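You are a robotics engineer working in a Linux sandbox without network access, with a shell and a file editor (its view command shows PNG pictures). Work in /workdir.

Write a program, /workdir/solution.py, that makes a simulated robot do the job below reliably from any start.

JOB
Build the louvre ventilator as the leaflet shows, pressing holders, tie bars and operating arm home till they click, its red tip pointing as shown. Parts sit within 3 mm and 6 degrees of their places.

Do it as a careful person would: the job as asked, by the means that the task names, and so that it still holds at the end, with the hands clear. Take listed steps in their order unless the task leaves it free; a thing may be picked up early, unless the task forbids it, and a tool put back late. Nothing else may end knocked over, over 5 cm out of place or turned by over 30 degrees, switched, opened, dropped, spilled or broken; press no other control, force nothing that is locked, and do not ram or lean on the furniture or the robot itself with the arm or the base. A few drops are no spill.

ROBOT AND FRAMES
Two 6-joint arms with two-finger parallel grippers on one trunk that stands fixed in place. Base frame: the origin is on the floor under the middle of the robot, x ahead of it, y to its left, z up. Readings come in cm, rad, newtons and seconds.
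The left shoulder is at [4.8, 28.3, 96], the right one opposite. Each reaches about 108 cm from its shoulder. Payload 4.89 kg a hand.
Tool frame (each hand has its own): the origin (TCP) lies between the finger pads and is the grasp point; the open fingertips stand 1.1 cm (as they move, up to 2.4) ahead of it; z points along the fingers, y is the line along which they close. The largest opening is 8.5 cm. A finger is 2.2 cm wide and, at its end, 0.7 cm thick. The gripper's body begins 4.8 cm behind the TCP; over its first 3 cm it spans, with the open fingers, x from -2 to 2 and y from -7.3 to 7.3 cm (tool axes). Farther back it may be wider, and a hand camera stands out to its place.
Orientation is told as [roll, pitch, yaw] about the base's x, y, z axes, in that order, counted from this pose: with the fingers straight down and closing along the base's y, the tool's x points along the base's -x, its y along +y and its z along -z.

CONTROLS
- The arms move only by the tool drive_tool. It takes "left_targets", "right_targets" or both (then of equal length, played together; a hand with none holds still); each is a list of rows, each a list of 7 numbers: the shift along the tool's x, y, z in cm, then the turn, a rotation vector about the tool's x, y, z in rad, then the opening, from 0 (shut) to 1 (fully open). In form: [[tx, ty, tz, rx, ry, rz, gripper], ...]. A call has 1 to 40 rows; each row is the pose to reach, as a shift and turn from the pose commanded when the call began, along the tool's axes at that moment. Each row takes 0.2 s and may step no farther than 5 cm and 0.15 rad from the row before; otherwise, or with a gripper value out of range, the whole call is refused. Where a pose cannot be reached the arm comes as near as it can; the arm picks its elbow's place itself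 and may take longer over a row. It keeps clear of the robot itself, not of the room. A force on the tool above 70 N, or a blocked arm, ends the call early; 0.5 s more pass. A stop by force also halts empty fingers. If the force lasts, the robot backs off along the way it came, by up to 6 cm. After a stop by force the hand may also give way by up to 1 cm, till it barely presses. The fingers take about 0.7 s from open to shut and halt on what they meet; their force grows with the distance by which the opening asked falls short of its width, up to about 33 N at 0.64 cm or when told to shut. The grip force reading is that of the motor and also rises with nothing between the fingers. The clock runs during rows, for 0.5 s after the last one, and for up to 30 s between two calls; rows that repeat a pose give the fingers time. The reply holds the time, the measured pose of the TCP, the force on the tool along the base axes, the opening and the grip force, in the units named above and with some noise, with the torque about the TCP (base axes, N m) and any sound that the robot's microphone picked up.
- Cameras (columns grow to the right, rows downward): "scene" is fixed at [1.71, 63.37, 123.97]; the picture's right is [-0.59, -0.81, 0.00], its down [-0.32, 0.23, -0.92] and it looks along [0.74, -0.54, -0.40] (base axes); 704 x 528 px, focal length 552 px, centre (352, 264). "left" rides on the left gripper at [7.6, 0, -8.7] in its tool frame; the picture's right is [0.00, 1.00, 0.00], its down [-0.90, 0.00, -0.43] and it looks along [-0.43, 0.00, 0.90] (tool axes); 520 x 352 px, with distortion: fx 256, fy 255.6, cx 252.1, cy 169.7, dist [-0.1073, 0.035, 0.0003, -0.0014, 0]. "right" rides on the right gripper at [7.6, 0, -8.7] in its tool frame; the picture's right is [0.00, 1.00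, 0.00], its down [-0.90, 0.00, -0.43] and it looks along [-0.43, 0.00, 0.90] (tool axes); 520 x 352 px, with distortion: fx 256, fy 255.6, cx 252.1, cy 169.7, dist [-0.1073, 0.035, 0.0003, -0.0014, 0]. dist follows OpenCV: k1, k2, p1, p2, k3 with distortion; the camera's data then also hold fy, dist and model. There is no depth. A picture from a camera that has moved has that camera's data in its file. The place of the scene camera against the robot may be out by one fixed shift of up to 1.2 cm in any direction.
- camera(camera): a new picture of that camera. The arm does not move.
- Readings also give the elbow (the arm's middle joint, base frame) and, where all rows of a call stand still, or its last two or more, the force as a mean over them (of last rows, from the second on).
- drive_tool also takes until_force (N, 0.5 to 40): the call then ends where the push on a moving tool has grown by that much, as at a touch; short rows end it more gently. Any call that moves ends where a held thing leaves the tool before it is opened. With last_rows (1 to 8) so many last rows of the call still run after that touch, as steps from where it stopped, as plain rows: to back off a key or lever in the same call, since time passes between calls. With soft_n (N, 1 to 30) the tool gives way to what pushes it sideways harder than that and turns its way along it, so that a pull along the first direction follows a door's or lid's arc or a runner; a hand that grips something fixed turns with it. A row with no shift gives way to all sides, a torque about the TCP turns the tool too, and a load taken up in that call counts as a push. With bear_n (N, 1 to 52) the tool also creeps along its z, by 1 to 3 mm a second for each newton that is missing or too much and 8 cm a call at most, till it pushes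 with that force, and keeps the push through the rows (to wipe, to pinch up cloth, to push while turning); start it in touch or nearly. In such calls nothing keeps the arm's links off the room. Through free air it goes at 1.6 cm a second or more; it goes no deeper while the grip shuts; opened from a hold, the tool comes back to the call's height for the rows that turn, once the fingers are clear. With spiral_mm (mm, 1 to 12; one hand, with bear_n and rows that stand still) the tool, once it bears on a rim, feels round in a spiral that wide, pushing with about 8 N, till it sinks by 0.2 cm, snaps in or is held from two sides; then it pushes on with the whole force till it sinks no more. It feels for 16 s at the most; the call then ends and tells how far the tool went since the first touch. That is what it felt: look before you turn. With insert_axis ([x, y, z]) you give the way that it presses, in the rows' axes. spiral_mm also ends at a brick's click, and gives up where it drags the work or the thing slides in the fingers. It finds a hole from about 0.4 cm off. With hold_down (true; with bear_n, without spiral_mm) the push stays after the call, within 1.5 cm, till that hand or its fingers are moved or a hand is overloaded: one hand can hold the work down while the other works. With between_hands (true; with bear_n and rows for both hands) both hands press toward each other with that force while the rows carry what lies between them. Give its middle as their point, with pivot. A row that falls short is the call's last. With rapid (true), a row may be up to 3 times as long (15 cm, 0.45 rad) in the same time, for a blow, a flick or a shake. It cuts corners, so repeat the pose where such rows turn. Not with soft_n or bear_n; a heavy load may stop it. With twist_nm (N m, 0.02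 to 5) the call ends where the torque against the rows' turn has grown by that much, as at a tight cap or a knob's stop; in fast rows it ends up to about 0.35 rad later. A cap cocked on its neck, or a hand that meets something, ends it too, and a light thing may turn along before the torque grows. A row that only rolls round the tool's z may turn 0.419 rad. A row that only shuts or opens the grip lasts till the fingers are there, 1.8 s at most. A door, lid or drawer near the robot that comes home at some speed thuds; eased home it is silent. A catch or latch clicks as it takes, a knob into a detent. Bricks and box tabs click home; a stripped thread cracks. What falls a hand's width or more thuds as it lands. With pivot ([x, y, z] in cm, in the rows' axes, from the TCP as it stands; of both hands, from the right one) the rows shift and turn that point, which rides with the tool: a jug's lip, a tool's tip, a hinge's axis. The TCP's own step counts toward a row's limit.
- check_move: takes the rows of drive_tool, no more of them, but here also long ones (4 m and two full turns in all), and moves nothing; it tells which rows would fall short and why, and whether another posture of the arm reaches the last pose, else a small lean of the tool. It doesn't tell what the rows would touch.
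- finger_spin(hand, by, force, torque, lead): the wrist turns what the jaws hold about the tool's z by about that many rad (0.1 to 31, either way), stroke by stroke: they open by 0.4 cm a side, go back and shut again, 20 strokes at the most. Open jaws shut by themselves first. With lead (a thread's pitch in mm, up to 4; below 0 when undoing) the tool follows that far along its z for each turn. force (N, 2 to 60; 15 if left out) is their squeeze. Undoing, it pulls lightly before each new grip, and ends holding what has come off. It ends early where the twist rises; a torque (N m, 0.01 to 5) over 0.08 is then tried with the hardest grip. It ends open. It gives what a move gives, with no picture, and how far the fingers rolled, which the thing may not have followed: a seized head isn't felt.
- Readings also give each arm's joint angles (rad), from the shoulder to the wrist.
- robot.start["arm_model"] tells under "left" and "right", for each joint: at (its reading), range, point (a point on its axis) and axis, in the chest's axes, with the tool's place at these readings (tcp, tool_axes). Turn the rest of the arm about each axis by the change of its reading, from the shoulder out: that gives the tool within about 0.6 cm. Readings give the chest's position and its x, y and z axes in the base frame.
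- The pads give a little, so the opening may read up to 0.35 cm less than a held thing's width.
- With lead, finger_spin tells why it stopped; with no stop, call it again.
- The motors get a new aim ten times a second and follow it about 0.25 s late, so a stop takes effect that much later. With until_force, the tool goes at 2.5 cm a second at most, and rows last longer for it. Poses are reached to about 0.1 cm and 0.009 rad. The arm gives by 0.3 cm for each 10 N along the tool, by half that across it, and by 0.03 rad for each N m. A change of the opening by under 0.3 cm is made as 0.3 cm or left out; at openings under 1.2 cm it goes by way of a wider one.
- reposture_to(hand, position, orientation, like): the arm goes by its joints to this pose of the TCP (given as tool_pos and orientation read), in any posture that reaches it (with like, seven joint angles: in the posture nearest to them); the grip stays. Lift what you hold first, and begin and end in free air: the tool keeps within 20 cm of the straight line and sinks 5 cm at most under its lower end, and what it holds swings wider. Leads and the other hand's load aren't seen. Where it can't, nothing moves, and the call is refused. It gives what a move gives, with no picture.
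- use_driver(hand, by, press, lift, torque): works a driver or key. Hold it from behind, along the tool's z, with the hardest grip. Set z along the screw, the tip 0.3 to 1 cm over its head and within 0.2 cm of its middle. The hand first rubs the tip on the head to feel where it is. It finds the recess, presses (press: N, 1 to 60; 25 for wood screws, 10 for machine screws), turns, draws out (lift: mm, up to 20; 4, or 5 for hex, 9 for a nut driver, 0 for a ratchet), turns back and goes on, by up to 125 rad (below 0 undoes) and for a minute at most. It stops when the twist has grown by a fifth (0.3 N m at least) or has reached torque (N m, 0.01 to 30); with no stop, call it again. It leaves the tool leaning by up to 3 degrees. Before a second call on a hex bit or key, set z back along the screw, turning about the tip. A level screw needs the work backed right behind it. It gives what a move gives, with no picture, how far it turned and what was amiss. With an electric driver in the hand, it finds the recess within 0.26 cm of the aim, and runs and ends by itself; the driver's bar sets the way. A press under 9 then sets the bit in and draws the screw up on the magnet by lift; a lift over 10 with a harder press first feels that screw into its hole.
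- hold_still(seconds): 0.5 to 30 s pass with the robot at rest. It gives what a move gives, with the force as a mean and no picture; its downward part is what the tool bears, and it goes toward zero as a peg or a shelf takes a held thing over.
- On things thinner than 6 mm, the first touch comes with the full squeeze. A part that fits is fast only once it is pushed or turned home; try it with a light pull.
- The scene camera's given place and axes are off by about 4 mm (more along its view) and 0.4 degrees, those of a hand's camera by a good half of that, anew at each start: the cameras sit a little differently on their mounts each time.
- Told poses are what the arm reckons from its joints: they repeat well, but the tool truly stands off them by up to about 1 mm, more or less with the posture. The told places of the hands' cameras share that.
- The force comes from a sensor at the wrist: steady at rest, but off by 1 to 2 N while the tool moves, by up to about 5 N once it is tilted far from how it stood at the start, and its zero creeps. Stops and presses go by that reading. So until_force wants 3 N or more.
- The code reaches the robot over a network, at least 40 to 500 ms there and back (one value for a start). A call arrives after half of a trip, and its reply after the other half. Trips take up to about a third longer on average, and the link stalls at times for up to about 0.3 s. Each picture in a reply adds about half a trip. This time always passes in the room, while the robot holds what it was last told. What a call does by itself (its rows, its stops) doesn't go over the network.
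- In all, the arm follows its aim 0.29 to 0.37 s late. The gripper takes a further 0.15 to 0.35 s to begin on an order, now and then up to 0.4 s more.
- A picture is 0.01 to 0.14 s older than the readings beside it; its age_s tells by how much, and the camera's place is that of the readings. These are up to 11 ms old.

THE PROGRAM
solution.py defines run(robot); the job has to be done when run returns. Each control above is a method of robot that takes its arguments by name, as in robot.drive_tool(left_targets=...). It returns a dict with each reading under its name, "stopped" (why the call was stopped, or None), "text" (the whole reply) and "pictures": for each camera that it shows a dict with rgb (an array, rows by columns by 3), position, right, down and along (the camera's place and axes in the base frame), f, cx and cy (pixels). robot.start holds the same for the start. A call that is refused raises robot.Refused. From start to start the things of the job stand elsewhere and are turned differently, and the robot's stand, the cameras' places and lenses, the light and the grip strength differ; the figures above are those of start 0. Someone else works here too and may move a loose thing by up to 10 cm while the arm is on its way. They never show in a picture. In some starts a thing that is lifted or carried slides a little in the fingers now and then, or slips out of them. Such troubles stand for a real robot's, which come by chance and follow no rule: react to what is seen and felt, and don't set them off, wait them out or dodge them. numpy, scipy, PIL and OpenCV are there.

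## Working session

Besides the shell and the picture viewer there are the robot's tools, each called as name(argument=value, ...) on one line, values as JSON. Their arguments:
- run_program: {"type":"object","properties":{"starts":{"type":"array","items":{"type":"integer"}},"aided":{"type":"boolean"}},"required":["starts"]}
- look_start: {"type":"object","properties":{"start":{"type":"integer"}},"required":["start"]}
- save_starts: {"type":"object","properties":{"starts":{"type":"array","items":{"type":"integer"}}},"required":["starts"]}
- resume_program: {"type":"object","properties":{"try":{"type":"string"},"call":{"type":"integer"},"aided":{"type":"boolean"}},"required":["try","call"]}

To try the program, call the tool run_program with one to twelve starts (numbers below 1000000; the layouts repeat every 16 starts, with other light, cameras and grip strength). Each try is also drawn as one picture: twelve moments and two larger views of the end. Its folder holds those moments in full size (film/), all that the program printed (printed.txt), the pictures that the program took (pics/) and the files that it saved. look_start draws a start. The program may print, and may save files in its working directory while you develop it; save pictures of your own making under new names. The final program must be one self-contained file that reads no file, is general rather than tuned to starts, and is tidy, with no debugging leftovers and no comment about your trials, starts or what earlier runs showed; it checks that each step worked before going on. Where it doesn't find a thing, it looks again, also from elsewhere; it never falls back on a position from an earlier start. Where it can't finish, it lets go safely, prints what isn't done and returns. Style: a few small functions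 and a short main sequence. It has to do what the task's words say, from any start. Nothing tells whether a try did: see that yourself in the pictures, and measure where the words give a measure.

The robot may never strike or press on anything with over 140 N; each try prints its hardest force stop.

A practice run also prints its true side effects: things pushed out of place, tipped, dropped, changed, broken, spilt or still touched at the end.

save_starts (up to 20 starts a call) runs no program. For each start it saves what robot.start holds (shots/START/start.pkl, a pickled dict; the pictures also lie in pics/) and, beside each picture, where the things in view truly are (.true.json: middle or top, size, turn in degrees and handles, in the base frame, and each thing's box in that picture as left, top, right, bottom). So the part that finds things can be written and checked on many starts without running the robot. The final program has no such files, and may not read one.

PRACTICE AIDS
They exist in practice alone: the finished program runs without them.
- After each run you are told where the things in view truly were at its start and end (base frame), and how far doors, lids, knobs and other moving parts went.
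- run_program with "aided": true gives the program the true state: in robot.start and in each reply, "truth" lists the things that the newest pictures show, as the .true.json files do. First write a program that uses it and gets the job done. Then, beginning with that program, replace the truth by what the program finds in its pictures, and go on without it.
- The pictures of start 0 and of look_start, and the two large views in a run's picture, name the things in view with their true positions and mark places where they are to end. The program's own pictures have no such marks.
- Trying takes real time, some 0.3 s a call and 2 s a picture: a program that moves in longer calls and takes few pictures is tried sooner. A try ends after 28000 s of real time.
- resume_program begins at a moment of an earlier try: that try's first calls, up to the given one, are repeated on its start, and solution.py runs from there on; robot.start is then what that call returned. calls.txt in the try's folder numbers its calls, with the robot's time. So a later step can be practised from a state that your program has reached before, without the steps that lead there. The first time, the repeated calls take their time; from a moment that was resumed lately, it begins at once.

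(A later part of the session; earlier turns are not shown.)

run_program(starts=[112,113,114,115,116,117,118,119,120,121,122,123], aided=false)

```text
start 112: the program ran to its end; ended at 1478 s after 700 calls; force stops 0; side effects: none; picture: runs/044_start112/film.png
truly, at the start (base frame, cm): frosted slat middle [73.7, 53.0, 78.6], turned -98.0 degrees; frosted slat middle [73.1, 49.1, 78.6], turned -98.0 degrees; frosted slat middle [72.5, 45.1, 78.6], turned -98.0 degrees; frosted slat middle [71.9, 41.2, 78.6], turned -98.0 degrees; frosted slat middle [71.3, 37.2, 78.6], turned -98.0 degrees; blade holder middle [65.7, -13.3, 80.0], turned -103.0 degrees; blade holder middle [64.6, -17.8, 80.0], turned -103.0 degrees; blade holder middle [70.5, -14.5, 80.0], turned -103.0 degrees; blade holder middle [69.5, -18.9, 80.0], turned -103.0 degrees; blade holder middle [75.4, -15.6, 80.0], turned -103.0 degrees; blade holder middle [74.3, -20.1, 80.0], turned -103.0 degrees; blade holder middle [80.3, -16.7, 80.0], turned -103.0 degrees; blade holder middle [79.2, -21.2, 80.0], turned -103.0 degrees; blade holder middle [85.1, -17.9, 80.0], turned -103.0 degrees; blade holder middle [84.1, -22.4, 80.0], turned -103.0 degrees; tie bar middle [77.5, -27.0, 74.5], turned 0.0 degrees
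truly, at the end (base frame, cm): frosted slat middle [77.0, -3.3, 80.4], turned 90.0 degrees; frosted slat middle [77.1, 3.4, 80.4], turned 90.0 degrees; frosted slat middle [77.1, 10.0, 80.4], turned -90.0 degrees; frosted slat middle [77.0, 16.7, 80.4], turned -90.0 degrees; frosted slat middle [77.1, 23.4, 80.4], turned -90.0 degrees; blade holder middle [88.3, 23.4, 80.1], turned -90.0 degrees; blade holder middle [88.3, 16.7, 80.1], turned -90.0 degrees; blade holder middle [88.3, 10.0, 80.1], turned -90.0 degrees; blade holder middle [88.3, 3.3, 80.1], turned -90.0 degrees; blade holder middle [65.7, 23.4, 80.1], turned -90.0 degrees; blade holder middle [88.3, -3.3, 80.1], turned -90.0 degrees; blade holder middle [65.7, 10.0, 80.1], turned -90.0 degrees; blade holder middle [65.7, 16.7, 80.1], turned -90.0 degrees; blade holder middle [65.8, -3.3, 80.1], turned -90.0 degrees; blade holder middle [65.7, 3.3, 80.1], turned -90.0 degrees; tie bar middle [65.7, 10.0, 84.9], turned 90.0 degrees
Trouble: the tie bar is not where it was.

start 113: the program ran to its end; ended at 1487 s after 692 calls; force stops 0; side effects: none; picture: runs/044_start113/film.png
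truly, at the start (base frame, cm): frosted slat middle [75.6, 48.1, 78.6], turned -80.0 degrees; frosted slat middle [76.3, 44.2, 78.6], turned -80.0 degrees; frosted slat middle [77.0, 40.3, 78.6], turned -80.0 degrees; frosted slat middle [77.8, 36.3, 78.6], turned -80.0 degrees; frosted slat middle [78.5, 32.4, 78.6], turned -80.0 degrees; blade holder middle [70.9, -19.2, 80.0], turned -93.0 degrees; blade holder middle [70.7, -23.8, 80.0], turned -93.0 degrees; blade holder middle [75.9, -19.4, 80.0], turned -93.0 degrees; blade holder middle [75.7, -24.0, 80.0], turned -93.0 degrees; blade holder middle [80.9, -19.7, 80.0], turned -93.0 degrees; blade holder middle [80.7, -24.3, 80.0], turned -93.0 degrees; blade holder middle [85.9, -19.9, 80.0], turned -93.0 degrees; blade holder middle [85.7, -24.5, 80.0], turned -93.0 degrees; blade holder middle [90.9, -20.2, 80.0], turned -93.0 degrees; blade holder middle [90.7, -24.8, 80.0], turned -93.0 degrees; tie bar middle [97.5, -31.3, 74.5], turned 0.0 degrees
truly, at the end (base frame, cm): frosted slat middle [77.0, 18.5, 80.4], turned -90.0 degrees; frosted slat middle [77.0, 11.7, 80.4], turned -90.0 degrees; frosted slat middle [77.0, 5.1, 80.4], turned -90.0 degrees; frosted slat middle [77.1, -1.6, 80.4], turned -90.0 degrees; frosted slat middle [77.0, -8.3, 80.4], turned -90.0 degrees; blade holder middle [88.3, 18.5, 80.1], turned -90.0 degrees; blade holder middle [88.3, 11.8, 80.1], turned -90.0 degrees; blade holder middle [88.3, -1.6, 80.1], turned -90.0 degrees; blade holder middle [88.3, 5.1, 80.1], turned -90.0 degrees; blade holder middle [65.7, 18.5, 80.1], turned -90.0 degrees; blade holder middle [88.3, -8.3, 80.1], turned -90.0 degrees; blade holder middle [65.7, 5.1, 80.1], turned -90.0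 degrees; blade holder middle [65.7, 11.8, 80.1], turned -90.0 degrees; blade holder middle [65.7, -8.3, 80.1], turned -90.0 degrees; blade holder middle [65.7, -1.6, 80.1], turned -90.0 degrees; tie bar middle [65.7, 5.1, 84.9], turned -90.0 degrees

start 114: the program ran to its end; ended at 1328 s after 683 calls; force stops 0; side effects: none; picture: runs/044_start114/film.png
truly, at the start (base frame, cm): frosted slat middle [91.5, 41.6, 78.6], turned -110.0 degrees; frosted slat middle [90.1, 37.8, 78.6], turned -110.0 degrees; frosted slat middle [88.8, 34.0, 78.6], turned -110.0 degrees; frosted slat middle [87.4, 30.3, 78.6], turned -110.0 degrees; frosted slat middle [86.0, 26.5, 78.6], turned -110.0 degrees; blade holder middle [71.3, -26.1, 80.0], turned -92.0 degrees; blade holder middle [71.1, -30.7, 80.0], turned -92.0 degrees; blade holder middle [76.2, -26.3, 80.0], turned -92.0 degrees; blade holder middle [76.1, -30.9, 80.0], turned -92.0 degrees; blade holder middle [81.2, -26.5, 80.0], turned -92.0 degrees; blade holder middle [81.1, -31.1, 80.0], turned -92.0 degrees; blade holder middle [86.2, -26.7, 80.0], turned -92.0 degrees; blade holder middle [86.1, -31.3, 80.0], turned -92.0 degrees; blade holder middle [91.2, -26.9, 80.0], turned -92.0 degrees; blade holder middle [91.1, -31.5, 80.0], turned -92.0 degrees; tie bar middle [77.6, -37.7, 74.5], turned -2.0 degrees
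truly, at the end (base frame, cm): frosted slat middle [77.1, -13.4, 80.4], turned -90.0 degrees; frosted slat middle [77.1, -6.6, 80.4], turned -90.0 degrees; frosted slat middle [77.0, 0.0, 80.4], turned -90.0 degrees; frosted slat middle [77.0, 6.8, 80.4], turned -90.0 degrees; frosted slat middle [77.0, 13.4, 80.4], turned -90.0 degrees; blade holder middle [88.3, 13.4, 80.1], turned -90.0 degrees; blade holder middle [88.3, 6.7, 80.1], turned -90.0 degrees; blade holder middle [88.3, -6.7, 80.1], turned -90.0 degrees; blade holder middle [88.2, 0.0, 80.1], turned -90.0 degrees; blade holder middle [65.7, 13.4, 80.1], turned -90.0 degrees; blade holder middle [88.3, -13.4, 80.1], turned -90.0 degrees; blade holder middle [65.7, 0.0, 80.1], turned -90.0 degrees; blade holder middle [65.8, 6.7, 80.1], turned -90.0 degrees; blade holder middle [65.7, -13.4, 80.1], turned -90.0 degrees; blade holder middle [65.7, -6.7, 80.1], turned -90.0 degrees; tie bar middle [88.3, 0.0, 84.9], turned 90.0 degrees
Trouble: the operating arm has slipped out of the fingers.

start 115: the program ran to its end; ended at 1456 s after 701 calls; force stops 0; side effects: none; picture: runs/044_start115/film.png
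truly, at the start (base frame, cm): frosted slat middle [91.4, 39.3, 78.6], turned -105.0 degrees; frosted slat middle [90.3, 35.4, 78.6], turned -105.0 degrees; frosted slat middle [89.3, 31.6, 78.6], turned -105.0 degrees; frosted slat middle [88.2, 27.7, 78.6], turned -105.0 degrees; frosted slat middle [87.2, 23.9, 78.6], turned -105.0 degrees; blade holder middle [73.9, -30.2, 80.0], turned -95.0 degrees; blade holder middle [73.5, -34.8, 80.0], turned -95.0 degrees; blade holder middle [78.9, -30.7, 80.0], turned -95.0 degrees; blade holder middle [78.5, -35.3, 80.0], turned -95.0 degrees; blade holder middle [83.9, -31.2, 80.0], turned -95.0 degrees; blade holder middle [83.5, -35.8, 80.0], turned -95.0 degrees; blade holder middle [88.9, -31.6, 80.0], turned -95.0 degrees; blade holder middle [88.4, -36.2, 80.0], turned -95.0 degrees; blade holder middle [93.8, -32.1, 80.0], turned -95.0 degrees; blade holder middle [93.4, -36.7, 80.0], turned -95.0 degrees; tie bar middle [83.2, -42.5, 74.5], turned -4.0 degrees
truly, at the end (base frame, cm): frosted slat middle [77.5, -18.5, 80.4], turned -91.0 degrees; frosted slat middle [77.5, -11.8, 80.4], turned -91.0 degrees; frosted slat middle [77.7, -5.0, 80.4], turned -91.0 degrees; frosted slat middle [77.7, 1.7, 80.4], turned -90.0 degrees; frosted slat middle [77.9, 8.3, 80.4], turned -91.0 degrees; blade holder middle [89.0, 1.6, 80.1], turned -91.0 degrees; blade holder middle [89.1, 8.3, 80.1], turned -91.0 degrees; blade holder middle [88.9, -11.8, 80.1], turned -91.0 degrees; blade holder middle [88.9, -5.1, 80.1], turned -91.0 degrees; blade holder middle [66.6, 8.5, 80.1], turned -91.0 degrees; blade holder middle [88.8, -18.5, 80.1], turned -91.0 degrees; blade holder middle [66.4, -4.9, 80.1], turned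 -91.0 degrees; blade holder middle [66.5, 1.8, 80.1], turned -91.0 degrees; blade holder middle [66.2, -18.3, 80.1], turned -91.0 degrees; blade holder middle [66.3, -11.6, 80.1], turned -91.0 degrees; tie bar middle [89.0, -5.1, 84.9], turned 89.0 degrees

start 116: the program ran to its end; ended at 1470 s after 738 calls; force stops 0; side effects: none; picture: runs/044_start116/film.png
truly, at the start (base frame, cm): frosted slat middle [89.3, 35.1, 78.6], turned -116.0 degrees; frosted slat middle [87.6, 31.5, 78.6], turned -116.0 degrees; frosted slat middle [85.9, 27.9, 78.6], turned -116.0 degrees; frosted slat middle [84.1, 24.3, 78.6], turned -116.0 degrees; frosted slat middle [82.4, 20.7, 78.6], turned -116.0 degrees; blade holder middle [70.2, -30.1, 80.0], turned -85.0 degrees; blade holder middle [70.6, -34.7, 80.0], turned -85.0 degrees; blade holder middle [75.1, -29.6, 80.0], turned -85.0 degrees; blade holder middle [75.6, -34.2, 80.0], turned -85.0 degrees; blade holder middle [80.1, -29.2, 80.0], turned -85.0 degrees; blade holder middle [80.5, -33.7, 80.0], turned -85.0 degrees; blade holder middle [85.1, -28.7, 80.0], turned -85.0 degrees; blade holder middle [85.5, -33.3, 80.0], turned -85.0 degrees; blade holder middle [90.1, -28.2, 80.0], turned -85.0 degrees; blade holder middle [90.5, -32.8, 80.0], turned -85.0 degrees; tie bar middle [81.2, -51.2, 74.5], turned -10.0 degrees
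truly, at the end (base frame, cm): frosted slat middle [76.9, -18.4, 80.4], turned -90.0 degrees; frosted slat middle [76.9, -11.6, 80.4], turned -90.0 degrees; frosted slat middle [76.9, -5.0, 80.4], turned 90.0 degrees; frosted slat middle [76.9, 1.8, 80.4], turned -90.0 degrees; frosted slat middle [77.0, 8.5, 80.4], turned -90.0 degrees; blade holder middle [88.2, 1.7, 80.1], turned -90.0 degrees; blade holder middle [88.3, 8.4, 80.1], turned -90.0 degrees; blade holder middle [88.2, -11.7, 80.1], turned -90.0 degrees; blade holder middle [88.3, -5.0, 80.1], turned -90.0 degrees; blade holder middle [65.7, 8.5, 80.1], turned -90.0 degrees; blade holder middle [88.2, -18.3, 80.1], turned -90.0 degrees; blade holder middle [65.7, -4.9, 80.1], turned -90.0 degrees; blade holder middle [65.7, 1.8, 80.1], turned -90.0 degrees; blade holder middle [65.7, -18.3, 80.1], turned -90.0 degrees; blade holder middle [65.7, -11.6, 80.1], turned -90.0 degrees; tie bar middle [65.7, -4.9, 84.9], turned 90.0 degrees
Trouble: the tie bar is not where it was.
Trouble: the tie bar has slipped out of the fingers.
Trouble: the operating arm has slipped out of the fingers.

start 117: the program ran to its end; ended at 1496 s after 667 calls; force stops 0; side effects: none; picture: runs/044_start117/film.png
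truly, at the start (base frame, cm): frosted slat middle [82.8, 41.2, 78.6], turned -68.0 degrees; frosted slat middle [84.3, 37.4, 78.6], turned -68.0 degrees; frosted slat middle [85.8, 33.7, 78.6], turned -68.0 degrees; frosted slat middle [87.3, 30.0, 78.6], turned -68.0 degrees; frosted slat middle [88.8, 26.3, 78.6], turned -68.0 degrees; blade holder middle [75.4, -23.8, 80.0], turned -87.0 degrees; blade holder middle [75.7, -28.4, 80.0], turned -87.0 degrees; blade holder middle [80.4, -23.6, 80.0], turned -87.0 degrees; blade holder middle [80.7, -28.1, 80.0], turned -87.0 degrees; blade holder middle [85.4, -23.3, 80.0], turned -87.0 degrees; blade holder middle [85.7, -27.9, 80.0], turned -87.0 degrees; blade holder middle [90.4, -23.1, 80.0], turned -87.0 degrees; blade holder middle [90.7, -27.7, 80.0], turned -87.0 degrees; blade holder middle [95.4, -22.8, 80.0], turned -87.0 degrees; blade holder middle [95.7, -27.4, 80.0], turned -87.0 degrees; tie bar middle [87.0, -35.4, 74.5], turned 175.0 degrees
truly, at the end (base frame, cm): frosted slat middle [77.0, 13.4, 80.4], turned -90.0 degrees; frosted slat middle [77.0, 6.7, 80.4], turned -90.0 degrees; frosted slat middle [77.0, 0.0, 80.4], turned -90.0 degrees; frosted slat middle [77.0, -6.7, 80.4], turned -90.0 degrees; frosted slat middle [77.0, -13.4, 80.4], turned -90.0 degrees; blade holder middle [88.3, 13.4, 80.1], turned -90.0 degrees; blade holder middle [88.3, 6.7, 80.1], turned -90.0 degrees; blade holder middle [88.3, -6.7, 80.1], turned -90.0 degrees; blade holder middle [88.3, 0.0, 80.1], turned -90.0 degrees; blade holder middle [65.7, 13.4, 80.1], turned -90.0 degrees; blade holder middle [88.3, -13.4, 80.1], turned -90.0 degrees; blade holder middle [65.7, 0.0, 80.1], turned -90.0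 degrees; blade holder middle [65.8, 6.7, 80.1], turned -90.0 degrees; blade holder middle [65.7, -13.4, 80.1], turned -90.0 degrees; blade holder middle [65.7, -6.7, 80.1], turned -90.0 degrees; tie bar middle [88.3, 0.0, 84.9], turned -90.0 degrees

start 118: the program ran to its end; ended at 1627 s after 746 calls; force stops 0; side effects: none; picture: runs/044_start118/film.png
truly, at the start (base frame, cm): frosted slat middle [84.0, 54.7, 78.6], turned -85.0 degrees; frosted slat middle [84.4, 50.7, 78.6], turned -85.0 degrees; frosted slat middle [84.7, 46.7, 78.6], turned -85.0 degrees; frosted slat middle [85.0, 42.7, 78.6], turned -85.0 degrees; frosted slat middle [85.3, 38.8, 78.6], turned -85.0 degrees; blade holder middle [75.4, -7.7, 80.0], turned -94.0 degrees; blade holder middle [75.1, -12.2, 80.0], turned -94.0 degrees; blade holder middle [80.4, -8.0, 80.0], turned -94.0 degrees; blade holder middle [80.1, -12.6, 80.0], turned -94.0 degrees; blade holder middle [85.4, -8.3, 80.0], turned -94.0 degrees; blade holder middle [85.1, -12.9, 80.0], turned -94.0 degrees; blade holder middle [90.4, -8.6, 80.0], turned -94.0 degrees; blade holder middle [90.1, -13.2, 80.0], turned -94.0 degrees; blade holder middle [95.4, -9.0, 80.0], turned -94.0 degrees; blade holder middle [95.1, -13.6, 80.0], turned -94.0 degrees; tie bar middle [106.6, -23.2, 74.5], turned -6.0 degrees
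truly, at the end (base frame, cm): frosted slat middle [77.7, 8.4, 80.4], turned -90.0 degrees; frosted slat middle [77.6, 21.8, 80.4], turned -90.0 degrees; frosted slat middle [77.6, 28.5, 80.4], turned -90.0 degrees; frosted slat middle [77.7, 15.1, 80.4], turned -90.0 degrees; frosted slat middle [77.8, 1.8, 80.4], turned -90.0 degrees; blade holder middle [88.9, 28.6, 80.1], turned -90.0 degrees; blade holder middle [88.9, 21.9, 80.1], turned -90.0 degrees; blade holder middle [88.9, 15.2, 80.1], turned -90.0 degrees; blade holder middle [89.0, 8.5, 80.1], turned -90.0 degrees; blade holder middle [66.3, 28.4, 80.1], turned -90.0 degrees; blade holder middle [89.1, 1.8, 80.1], turned -89.0 degrees; blade holder middle [66.4, 15.0, 80.1], turned -90.0 degrees; blade holder middle [66.3, 21.7, 80.1], turned -90.0 degrees; blade holder middle [66.5, 1.7, 80.1], turned -89.0 degrees; blade holder middle [66.4, 8.3, 80.1], turned -90.0 degrees; tie bar middle [66.4, 15.0, 84.9], turned 91.0 degrees

start 119: the program ran to its end; ended at 1263 s after 682 calls; force stops 0; side effects: none; picture: runs/044_start119/film.png
truly, at the start (base frame, cm): frosted slat middle [80.2, 41.6, 78.6], turned -86.0 degrees; frosted slat middle [80.5, 37.6, 78.6], turned -86.0 degrees; frosted slat middle [80.8, 33.6, 78.6], turned -86.0 degrees; frosted slat middle [81.0, 29.6, 78.6], turned -86.0 degrees; frosted slat middle [81.3, 25.6, 78.6], turned -86.0 degrees; blade holder middle [76.4, -26.4, 80.0], turned -86.0 degrees; blade holder middle [76.7, -31.0, 80.0], turned -86.0 degrees; blade holder middle [81.4, -26.1, 80.0], turned -86.0 degrees; blade holder middle [81.7, -30.6, 80.0], turned -86.0 degrees; blade holder middle [86.3, -25.7, 80.0], turned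 -86.0 degrees; blade holder middle [86.7, -30.3, 80.0], turned -86.0 degrees; blade holder middle [91.3, -25.3, 80.0], turned -86.0 degrees; blade holder middle [91.7, -29.9, 80.0], turned -86.0 degrees; blade holder middle [96.3, -24.9, 80.0], turned -86.0 degrees; blade holder middle [96.7, -29.5, 80.0], turned -86.0 degrees; tie bar middle [87.2, -36.9, 74.5], turned 0.0 degrees
truly, at the end (base frame, cm): frosted slat middle [77.8, 13.6, 80.4], turned -90.0 degrees; frosted slat middle [77.8, 7.0, 80.4], turned -90.0 degrees; frosted slat middle [77.7, 0.2, 80.4], turned -90.0 degrees; frosted slat middle [77.7, -6.4, 80.4], turned -90.0 degrees; frosted slat middle [77.8, -13.2, 80.4], turned -90.0 degrees; blade holder middle [89.0, 6.9, 80.1], turned -90.0 degrees; blade holder middle [89.0, 13.6, 80.1], turned -90.0 degrees; blade holder middle [89.0, -6.5, 80.1], turned -90.0 degrees; blade holder middle [89.0, 0.2, 80.1], turned -90.0 degrees; blade holder middle [66.5, 13.6, 80.1], turned -90.0 degrees; blade holder middle [89.0, -13.2, 80.1], turned -90.0 degrees; blade holder middle [66.4, 0.2, 80.1], turned -90.0 degrees; blade holder middle [66.5, 6.9, 80.1], turned -91.0 degrees; blade holder middle [66.4, -13.1, 80.1], turned -89.0 degrees; blade holder middle [66.5, -6.5, 80.1], turned -90.0 degrees; tie bar middle [89.0, 0.2, 84.9], turned 90.0 degrees

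start 120: the program ran to its end; ended at 1337 s after 690 calls; force stops 0; side effects: none; picture: runs/044_start120/film.png
truly, at the start (base frame, cm): frosted slat middle [80.0, 47.0, 78.6], turned -69.0 degrees; frosted slat middle [81.4, 43.2, 78.6], turned -69.0 degrees; frosted slat middle [82.9, 39.5, 78.6], turned -69.0 degrees; frosted slat middle [84.3, 35.8, 78.6], turned -69.0 degrees; frosted slat middle [85.8, 32.0, 78.6], turned -69.0 degrees; blade holder middle [70.5, -21.4, 80.0], turned -84.0 degrees; blade holder middle [71.0, -26.0, 80.0], turned -84.0 degrees; blade holder middle [75.5, -20.9, 80.0], turned -84.0 degrees; blade holder middle [76.0, -25.5, 80.0], turned -84.0 degrees; blade holder middle [80.5, -20.4, 80.0], turned -84.0 degrees; blade holder middle [80.9, -24.9, 80.0], turned -84.0 degrees; blade holder middle [85.4, -19.8, 80.0], turned -84.0 degrees; blade holder middle [85.9, -24.4, 80.0], turned -84.0 degrees; blade holder middle [90.4, -19.3, 80.0], turned -84.0 degrees; blade holder middle [90.9, -23.9, 80.0], turned -84.0 degrees; tie bar middle [77.5, -32.0, 74.5], turned 0.0 degrees
truly, at the end (base frame, cm): frosted slat middle [77.0, 18.5, 80.4], turned -90.0 degrees; frosted slat middle [76.9, 11.8, 80.4], turned -90.0 degrees; frosted slat middle [76.9, 5.0, 80.4], turned -90.0 degrees; frosted slat middle [77.0, -1.6, 80.4], turned -90.0 degrees; frosted slat middle [77.0, -8.3, 80.4], turned -90.0 degrees; blade holder middle [88.2, 18.5, 80.1], turned -90.0 degrees; blade holder middle [88.3, 5.1, 80.1], turned -90.0 degrees; blade holder middle [88.3, 11.8, 80.1], turned -90.0 degrees; blade holder middle [88.3, -1.6, 80.1], turned -90.0 degrees; blade holder middle [65.7, 18.4,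 80.1], turned -90.0 degrees; blade holder middle [88.3, -8.3, 80.1], turned -90.0 degrees; blade holder middle [65.7, 5.0, 80.1], turned -90.0 degrees; blade holder middle [65.6, 11.7, 80.1], turned -90.0 degrees; blade holder middle [65.7, -8.3, 80.1], turned -90.0 degrees; blade holder middle [65.6, -1.7, 80.1], turned -90.0 degrees; tie bar middle [65.6, 5.0, 84.9], turned -90.0 degrees
Trouble: the tie bar has slipped out of the fingers.

start 121: the program ran to its end; ended at 1473 s after 658 calls; force stops 0; side effects: none; picture: runs/044_start121/film.png
truly, at the start (base frame, cm): frosted slat middle [69.6, 43.1, 78.6], turned -84.0 degrees; frosted slat middle [70.0, 39.1, 78.6], turned -84.0 degrees; frosted slat middle [70.5, 35.1, 78.6], turned -84.0 degrees; frosted slat middle [70.9, 31.2, 78.6], turned -84.0 degrees; frosted slat middle [71.3, 27.2, 78.6], turned -84.0 degrees; blade holder middle [69.2, -25.8, 80.0], turned -88.0 degrees; blade holder middle [69.4, -30.4, 80.0], turned -88.0 degrees; blade holder middle [74.2, -25.7, 80.0], turned -88.0 degrees; blade holder middle [74.4, -30.3, 80.0], turned -88.0 degrees; blade holder middle [79.2, -25.5, 80.0], turned -88.0 degrees; blade holder middle [79.4, -30.1, 80.0], turned -88.0 degrees; blade holder middle [84.2, -25.4, 80.0], turned -88.0 degrees; blade holder middle [84.4, -30.0, 80.0], turned -88.0 degrees; blade holder middle [89.2, -25.2, 80.0], turned -88.0 degrees; blade holder middle [89.4, -29.8, 80.0], turned -88.0 degrees; tie bar middle [75.3, -46.0, 74.5], turned -45.0 degrees
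truly, at the end (base frame, cm): frosted slat middle [77.1, 13.4, 80.4], turned -90.0 degrees; frosted slat middle [77.0, 6.6, 80.4], turned -90.0 degrees; frosted slat middle [77.0, -0.1, 80.4], turned -90.0 degrees; frosted slat middle [77.0, -6.8, 80.4], turned -90.0 degrees; frosted slat middle [77.0, -13.4, 80.4], turned -90.0 degrees; blade holder middle [88.3, 13.4, 80.1], turned -90.0 degrees; blade holder middle [88.3, 6.7, 80.1], turned -90.0 degrees; blade holder middle [88.3, -6.7, 80.1], turned -90.0 degrees; blade holder middle [88.3, 0.0, 80.1], turned -90.0 degrees; blade holder middle [65.7, 13.4, 80.1], turned -90.0 degrees; blade holder middle [88.3, -13.4, 80.1], turned -90.0 degrees; blade holder middle [65.7, 0.0, 80.1], turned -90.0 degrees; blade holder middle [65.7, 6.7, 80.1], turned -90.0 degrees; blade holder middle [65.7, -13.4, 80.1], turned -90.0 degrees; blade holder middle [65.7, -6.7, 80.1], turned -90.0 degrees; tie bar middle [88.3, 0.0, 84.9], turned 90.0 degrees

start 122: the program ran to its end; ended at 1283 s after 701 calls; force stops 0; side effects: none; picture: runs/044_start122/film.png
truly, at the start (base frame, cm): frosted slat middle [82.6, 54.5, 78.6], turned -113.0 degrees; frosted slat middle [81.0, 50.8, 78.6], turned -113.0 degrees; frosted slat middle [79.5, 47.1, 78.6], turned -113.0 degrees; frosted slat middle [77.9, 43.4, 78.6], turned -113.0 degrees; frosted slat middle [76.3, 39.8, 78.6], turned -113.0 degrees; blade holder middle [82.3, -17.8, 80.0], turned -84.0 degrees; blade holder middle [82.8, -22.4, 80.0], turned -84.0 degrees; blade holder middle [87.3, -17.3, 80.0], turned -84.0 degrees; blade holder middle [87.8, -21.9, 80.0], turned -84.0 degrees; blade holder middle [92.3, -16.8,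 80.0], turned -84.0 degrees; blade holder middle [92.8, -21.4, 80.0], turned -84.0 degrees; blade holder middle [97.3, -16.2, 80.0], turned -84.0 degrees; blade holder middle [97.7, -20.8, 80.0], turned -84.0 degrees; blade holder middle [102.2, -15.7, 80.0], turned -84.0 degrees; blade holder middle [102.7, -20.3, 80.0], turned -84.0 degrees; tie bar middle [86.5, -32.0, 74.5], turned 11.0 degrees
truly, at the end (base frame, cm): frosted slat middle [77.8, -3.3, 80.4], turned 90.0 degrees; frosted slat middle [77.8, 3.4, 80.4], turned 90.0 degrees; frosted slat middle [77.8, 10.1, 80.4], turned 90.0 degrees; frosted slat middle [77.8, 16.8, 80.4], turned 90.0 degrees; frosted slat middle [77.8, 23.5, 80.4], turned 90.0 degrees; blade holder middle [89.1, 23.5, 80.1], turned -90.0 degrees; blade holder middle [89.0, 16.8, 80.1], turned -90.0 degrees; blade holder middle [89.0, 3.4, 80.1], turned -90.0 degrees; blade holder middle [89.1, 10.1, 80.1], turned -90.0 degrees; blade holder middle [66.4, 23.5, 80.1], turned -90.0 degrees; blade holder middle [89.1, -3.3, 80.1], turned -90.0 degrees; blade holder middle [66.5, 10.1, 80.1], turned -90.0 degrees; blade holder middle [66.5, 16.8, 80.1], turned -90.0 degrees; blade holder middle [66.5, -3.3, 80.1], turned -90.0 degrees; blade holder middle [66.5, 3.4, 80.1], turned -90.0 degrees; tie bar middle [66.4, 10.1, 84.9], turned 90.0 degrees

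start 123: the program ran to its end; ended at 1246 s after 662 calls; force stops 0; side effects: none; picture: runs/044_start123/film.png
truly, at the start (base frame, cm): frosted slat middle [78.6, 40.3, 78.6], turned -76.0 degrees; frosted slat middle [79.5, 36.4, 78.6], turned -76.0 degrees; frosted slat middle [80.4, 32.5, 78.6], turned -76.0 degrees; frosted slat middle [81.4, 28.6, 78.6], turned -76.0 degrees; frosted slat middle [82.3, 24.7, 78.6], turned -76.0 degrees; blade holder middle [75.9, -29.6, 80.0], turned -93.0 degrees; blade holder middle [75.7, -34.2, 80.0], turned -93.0 degrees; blade holder middle [80.9, -29.8, 80.0], turned -93.0 degrees; blade holder middle [80.7, -34.4, 80.0], turned -93.0 degrees; blade holder middle [85.9, -30.1, 80.0], turned -93.0 degrees; blade holder middle [85.7, -34.7, 80.0], turned -93.0 degrees; blade holder middle [90.9, -30.3, 80.0], turned -93.0 degrees; blade holder middle [90.7, -34.9, 80.0], turned -93.0 degrees; blade holder middle [95.9, -30.6, 80.0], turned -93.0 degrees; blade holder middle [95.7, -35.1, 80.0], turned -93.0 degrees; tie bar middle [94.9, -42.2, 74.5], turned 4.0 degrees
truly, at the end (base frame, cm): frosted slat middle [77.0, 8.5, 80.4], turned -90.0 degrees; frosted slat middle [77.0, 1.7, 80.4], turned -90.0 degrees; frosted slat middle [77.0, -5.0, 80.4], turned -90.0 degrees; frosted slat middle [77.0, -11.7, 80.4], turned -90.0 degrees; frosted slat middle [77.0, -18.3, 80.4], turned -90.0 degrees; blade holder middle [88.3, 1.7, 80.1], turned -90.0 degrees; blade holder middle [88.3, 8.4, 80.1], turned -90.0 degrees; blade holder middle [88.3, -11.7, 80.1], turned -90.0 degrees; blade holder middle [88.3, -5.0, 80.1], turned -90.0 degrees; blade holder middle [65.8, 8.5,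 80.1], turned -90.0 degrees; blade holder middle [88.3, -18.4, 80.1], turned -90.0 degrees; blade holder middle [65.7, -4.9, 80.1], turned -90.0 degrees; blade holder middle [65.7, 1.8, 80.1], turned -90.0 degrees; blade holder middle [65.7, -18.3, 80.1], turned -90.0 degrees; blade holder middle [65.7, -11.6, 80.1], turned -90.0 degrees; tie bar middle [65.7, -4.9, 84.9], turned -90.0 degrees
Trouble: the operating arm is not where it was.
```

```bash
cd /workdir && cat dev/ends.py dev/ends2.py | head -50; python dev/ends.py 044; python dev/ends2.py 044; cmp solution.py runs/044_start112/solution.py && echo same; for n in $(seq 112 123); do echo "$n: $(cat runs/044_start$n/printed.txt | tr '\n' ' ')"; done; head -3 runs/044_start112/calls.txt
```

```text
import sys, glob
from PIL import Image, ImageDraw
runs = sorted(glob.glob(f'/workdir/runs/{sys.argv[1]}_start*'))
tiles = []
for r in runs:
    f = sorted(glob.glob(r + '/film/*.png'))[-1]
    im = Image.open(f).convert('RGB')
    w, h = im.size
    im = im.crop((int(w*.15), int(h*.22), int(w*.85), int(h*.80))).resize((480, int(480*h*.58/(w*.7))), Image.LANCZOS)
    ImageDraw.Draw(im).text((4, 4), r.split('/')[-1], fill=(255, 0, 0))
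    tiles.append(im)
w, h = tiles[0].size
sheet = Image.new('RGB', (3*w, h*((len(tiles)+2)//3)))
for k, t in enumerate(tiles):
    sheet.paste(t, (k % 3*w, k//3*h))
sheet.save(f'/workdir/view/ends_{sys.argv[1]}.png'); print(sheet.size)
import sys, glob, os
from PIL import Image, ImageDraw
runs = sorted(glob.glob(f'/workdir/runs/{sys.argv[1]}_start*'))
tiles = []
for r in runs:
    fs = sorted(glob.glob(r + '/pics/*.png'), key=lambda f: int(os.path.basename(f).split('_')[0]))[-2:]
    for f in fs:
        im = Image.open(f).convert('RGB').resize((390, 264), Image.LANCZOS)
        ImageDraw.Draw(im).text((4, 4), r.split('/')[-1] + ' ' + os.path.basename(f), fill=(255, 255, 0))
        tiles.append(im)
w, h = tiles[0].size
sheet = Image.new('RGB', (4*w, h*((len(tiles)+3)//4)))
for k, t in enumerate(tiles):
    sheet.paste(t, (k % 4*w, k//4*h))
sheet.save(f'/workdir/view/ends2_{sys.argv[1]}.png'); print(sheet.size)
(1440, 992)
(1560, 1584)
same
112: Trouble: the tie bar is not where it was. 
113: 
114: Trouble: the operating arm has slipped out of the fingers. 
115: 
116: Trouble: the tie bar is not where it was. Trouble: the tie bar has slipped out of the fingers. Trouble: the operating arm has slipped out of the fingers. 
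117: 
118: 
119: 
120: Trouble: the tie bar has slipped out of the fingers. 
121: 
122: 
123: Trouble: the operating arm is not where it was. 
1 1.8 s drive_tool
2 3.8 s drive_tool
3 6.4 s drive_tool
```

View /workdir/view/ends_044.png

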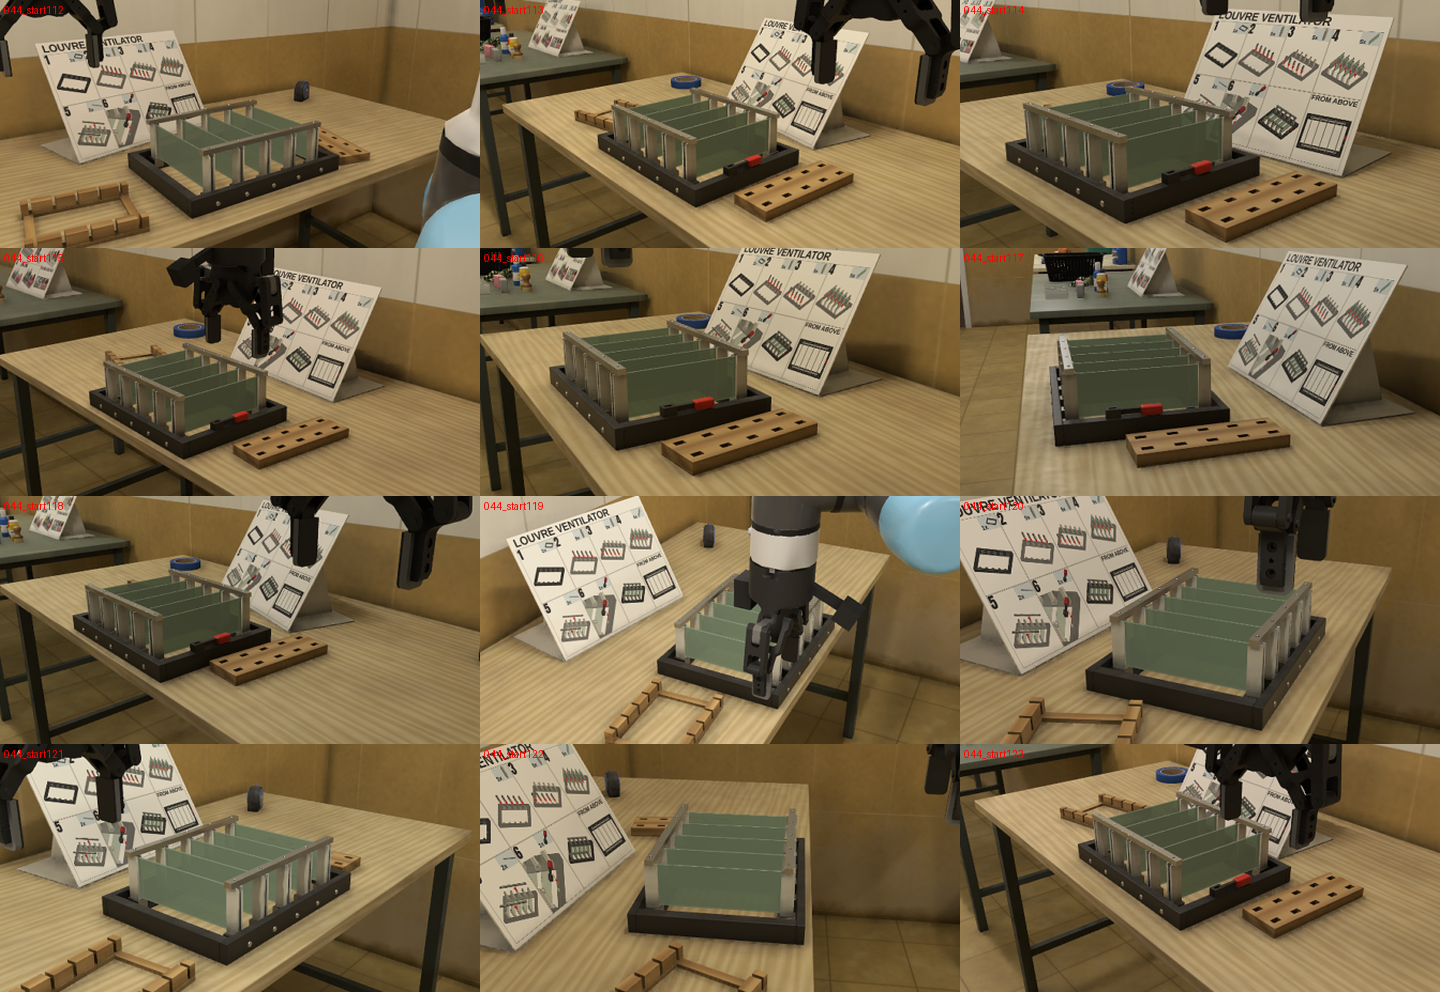

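View /workdir/view/ends2_044.png

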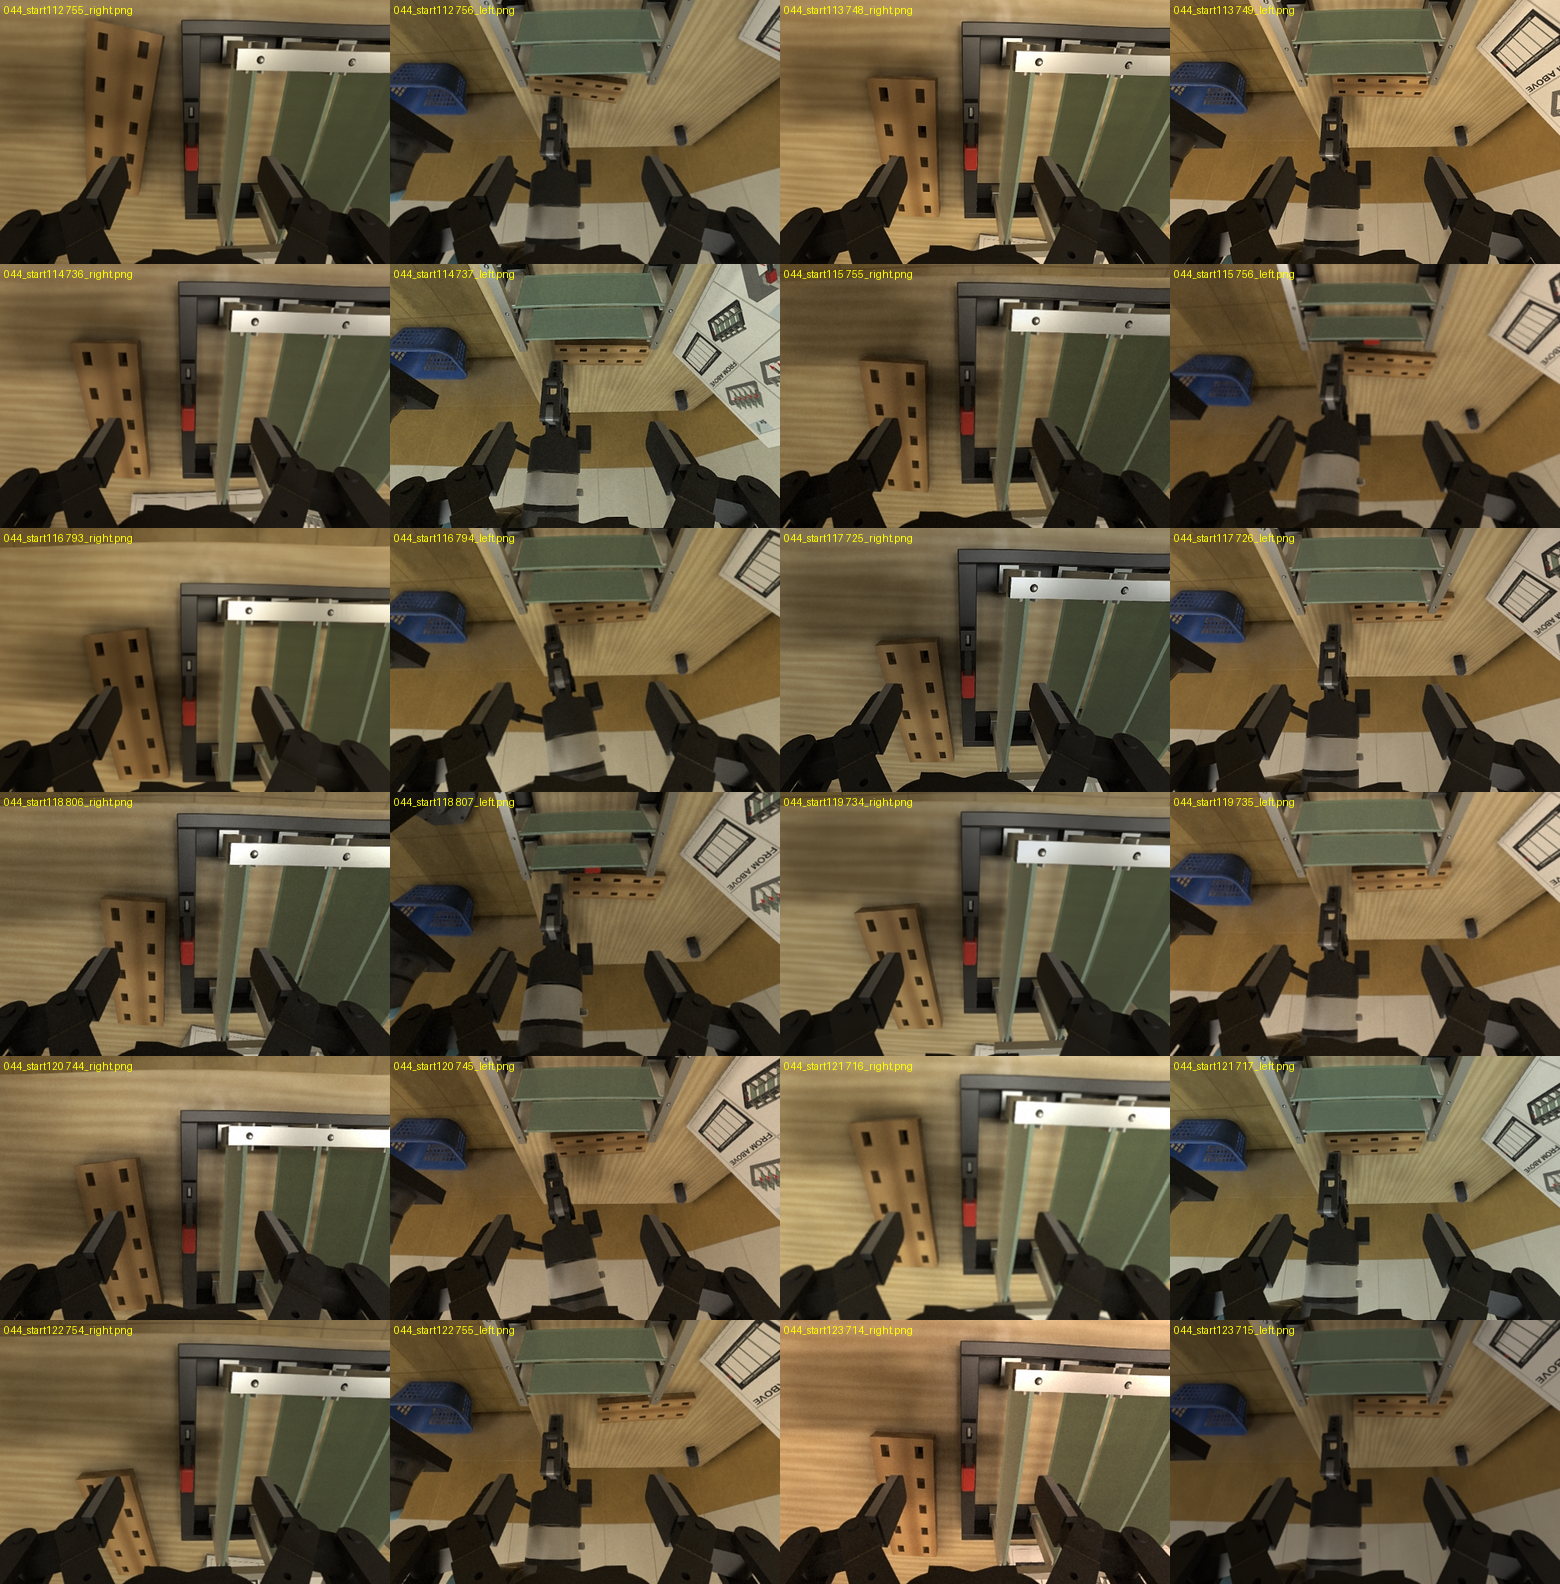

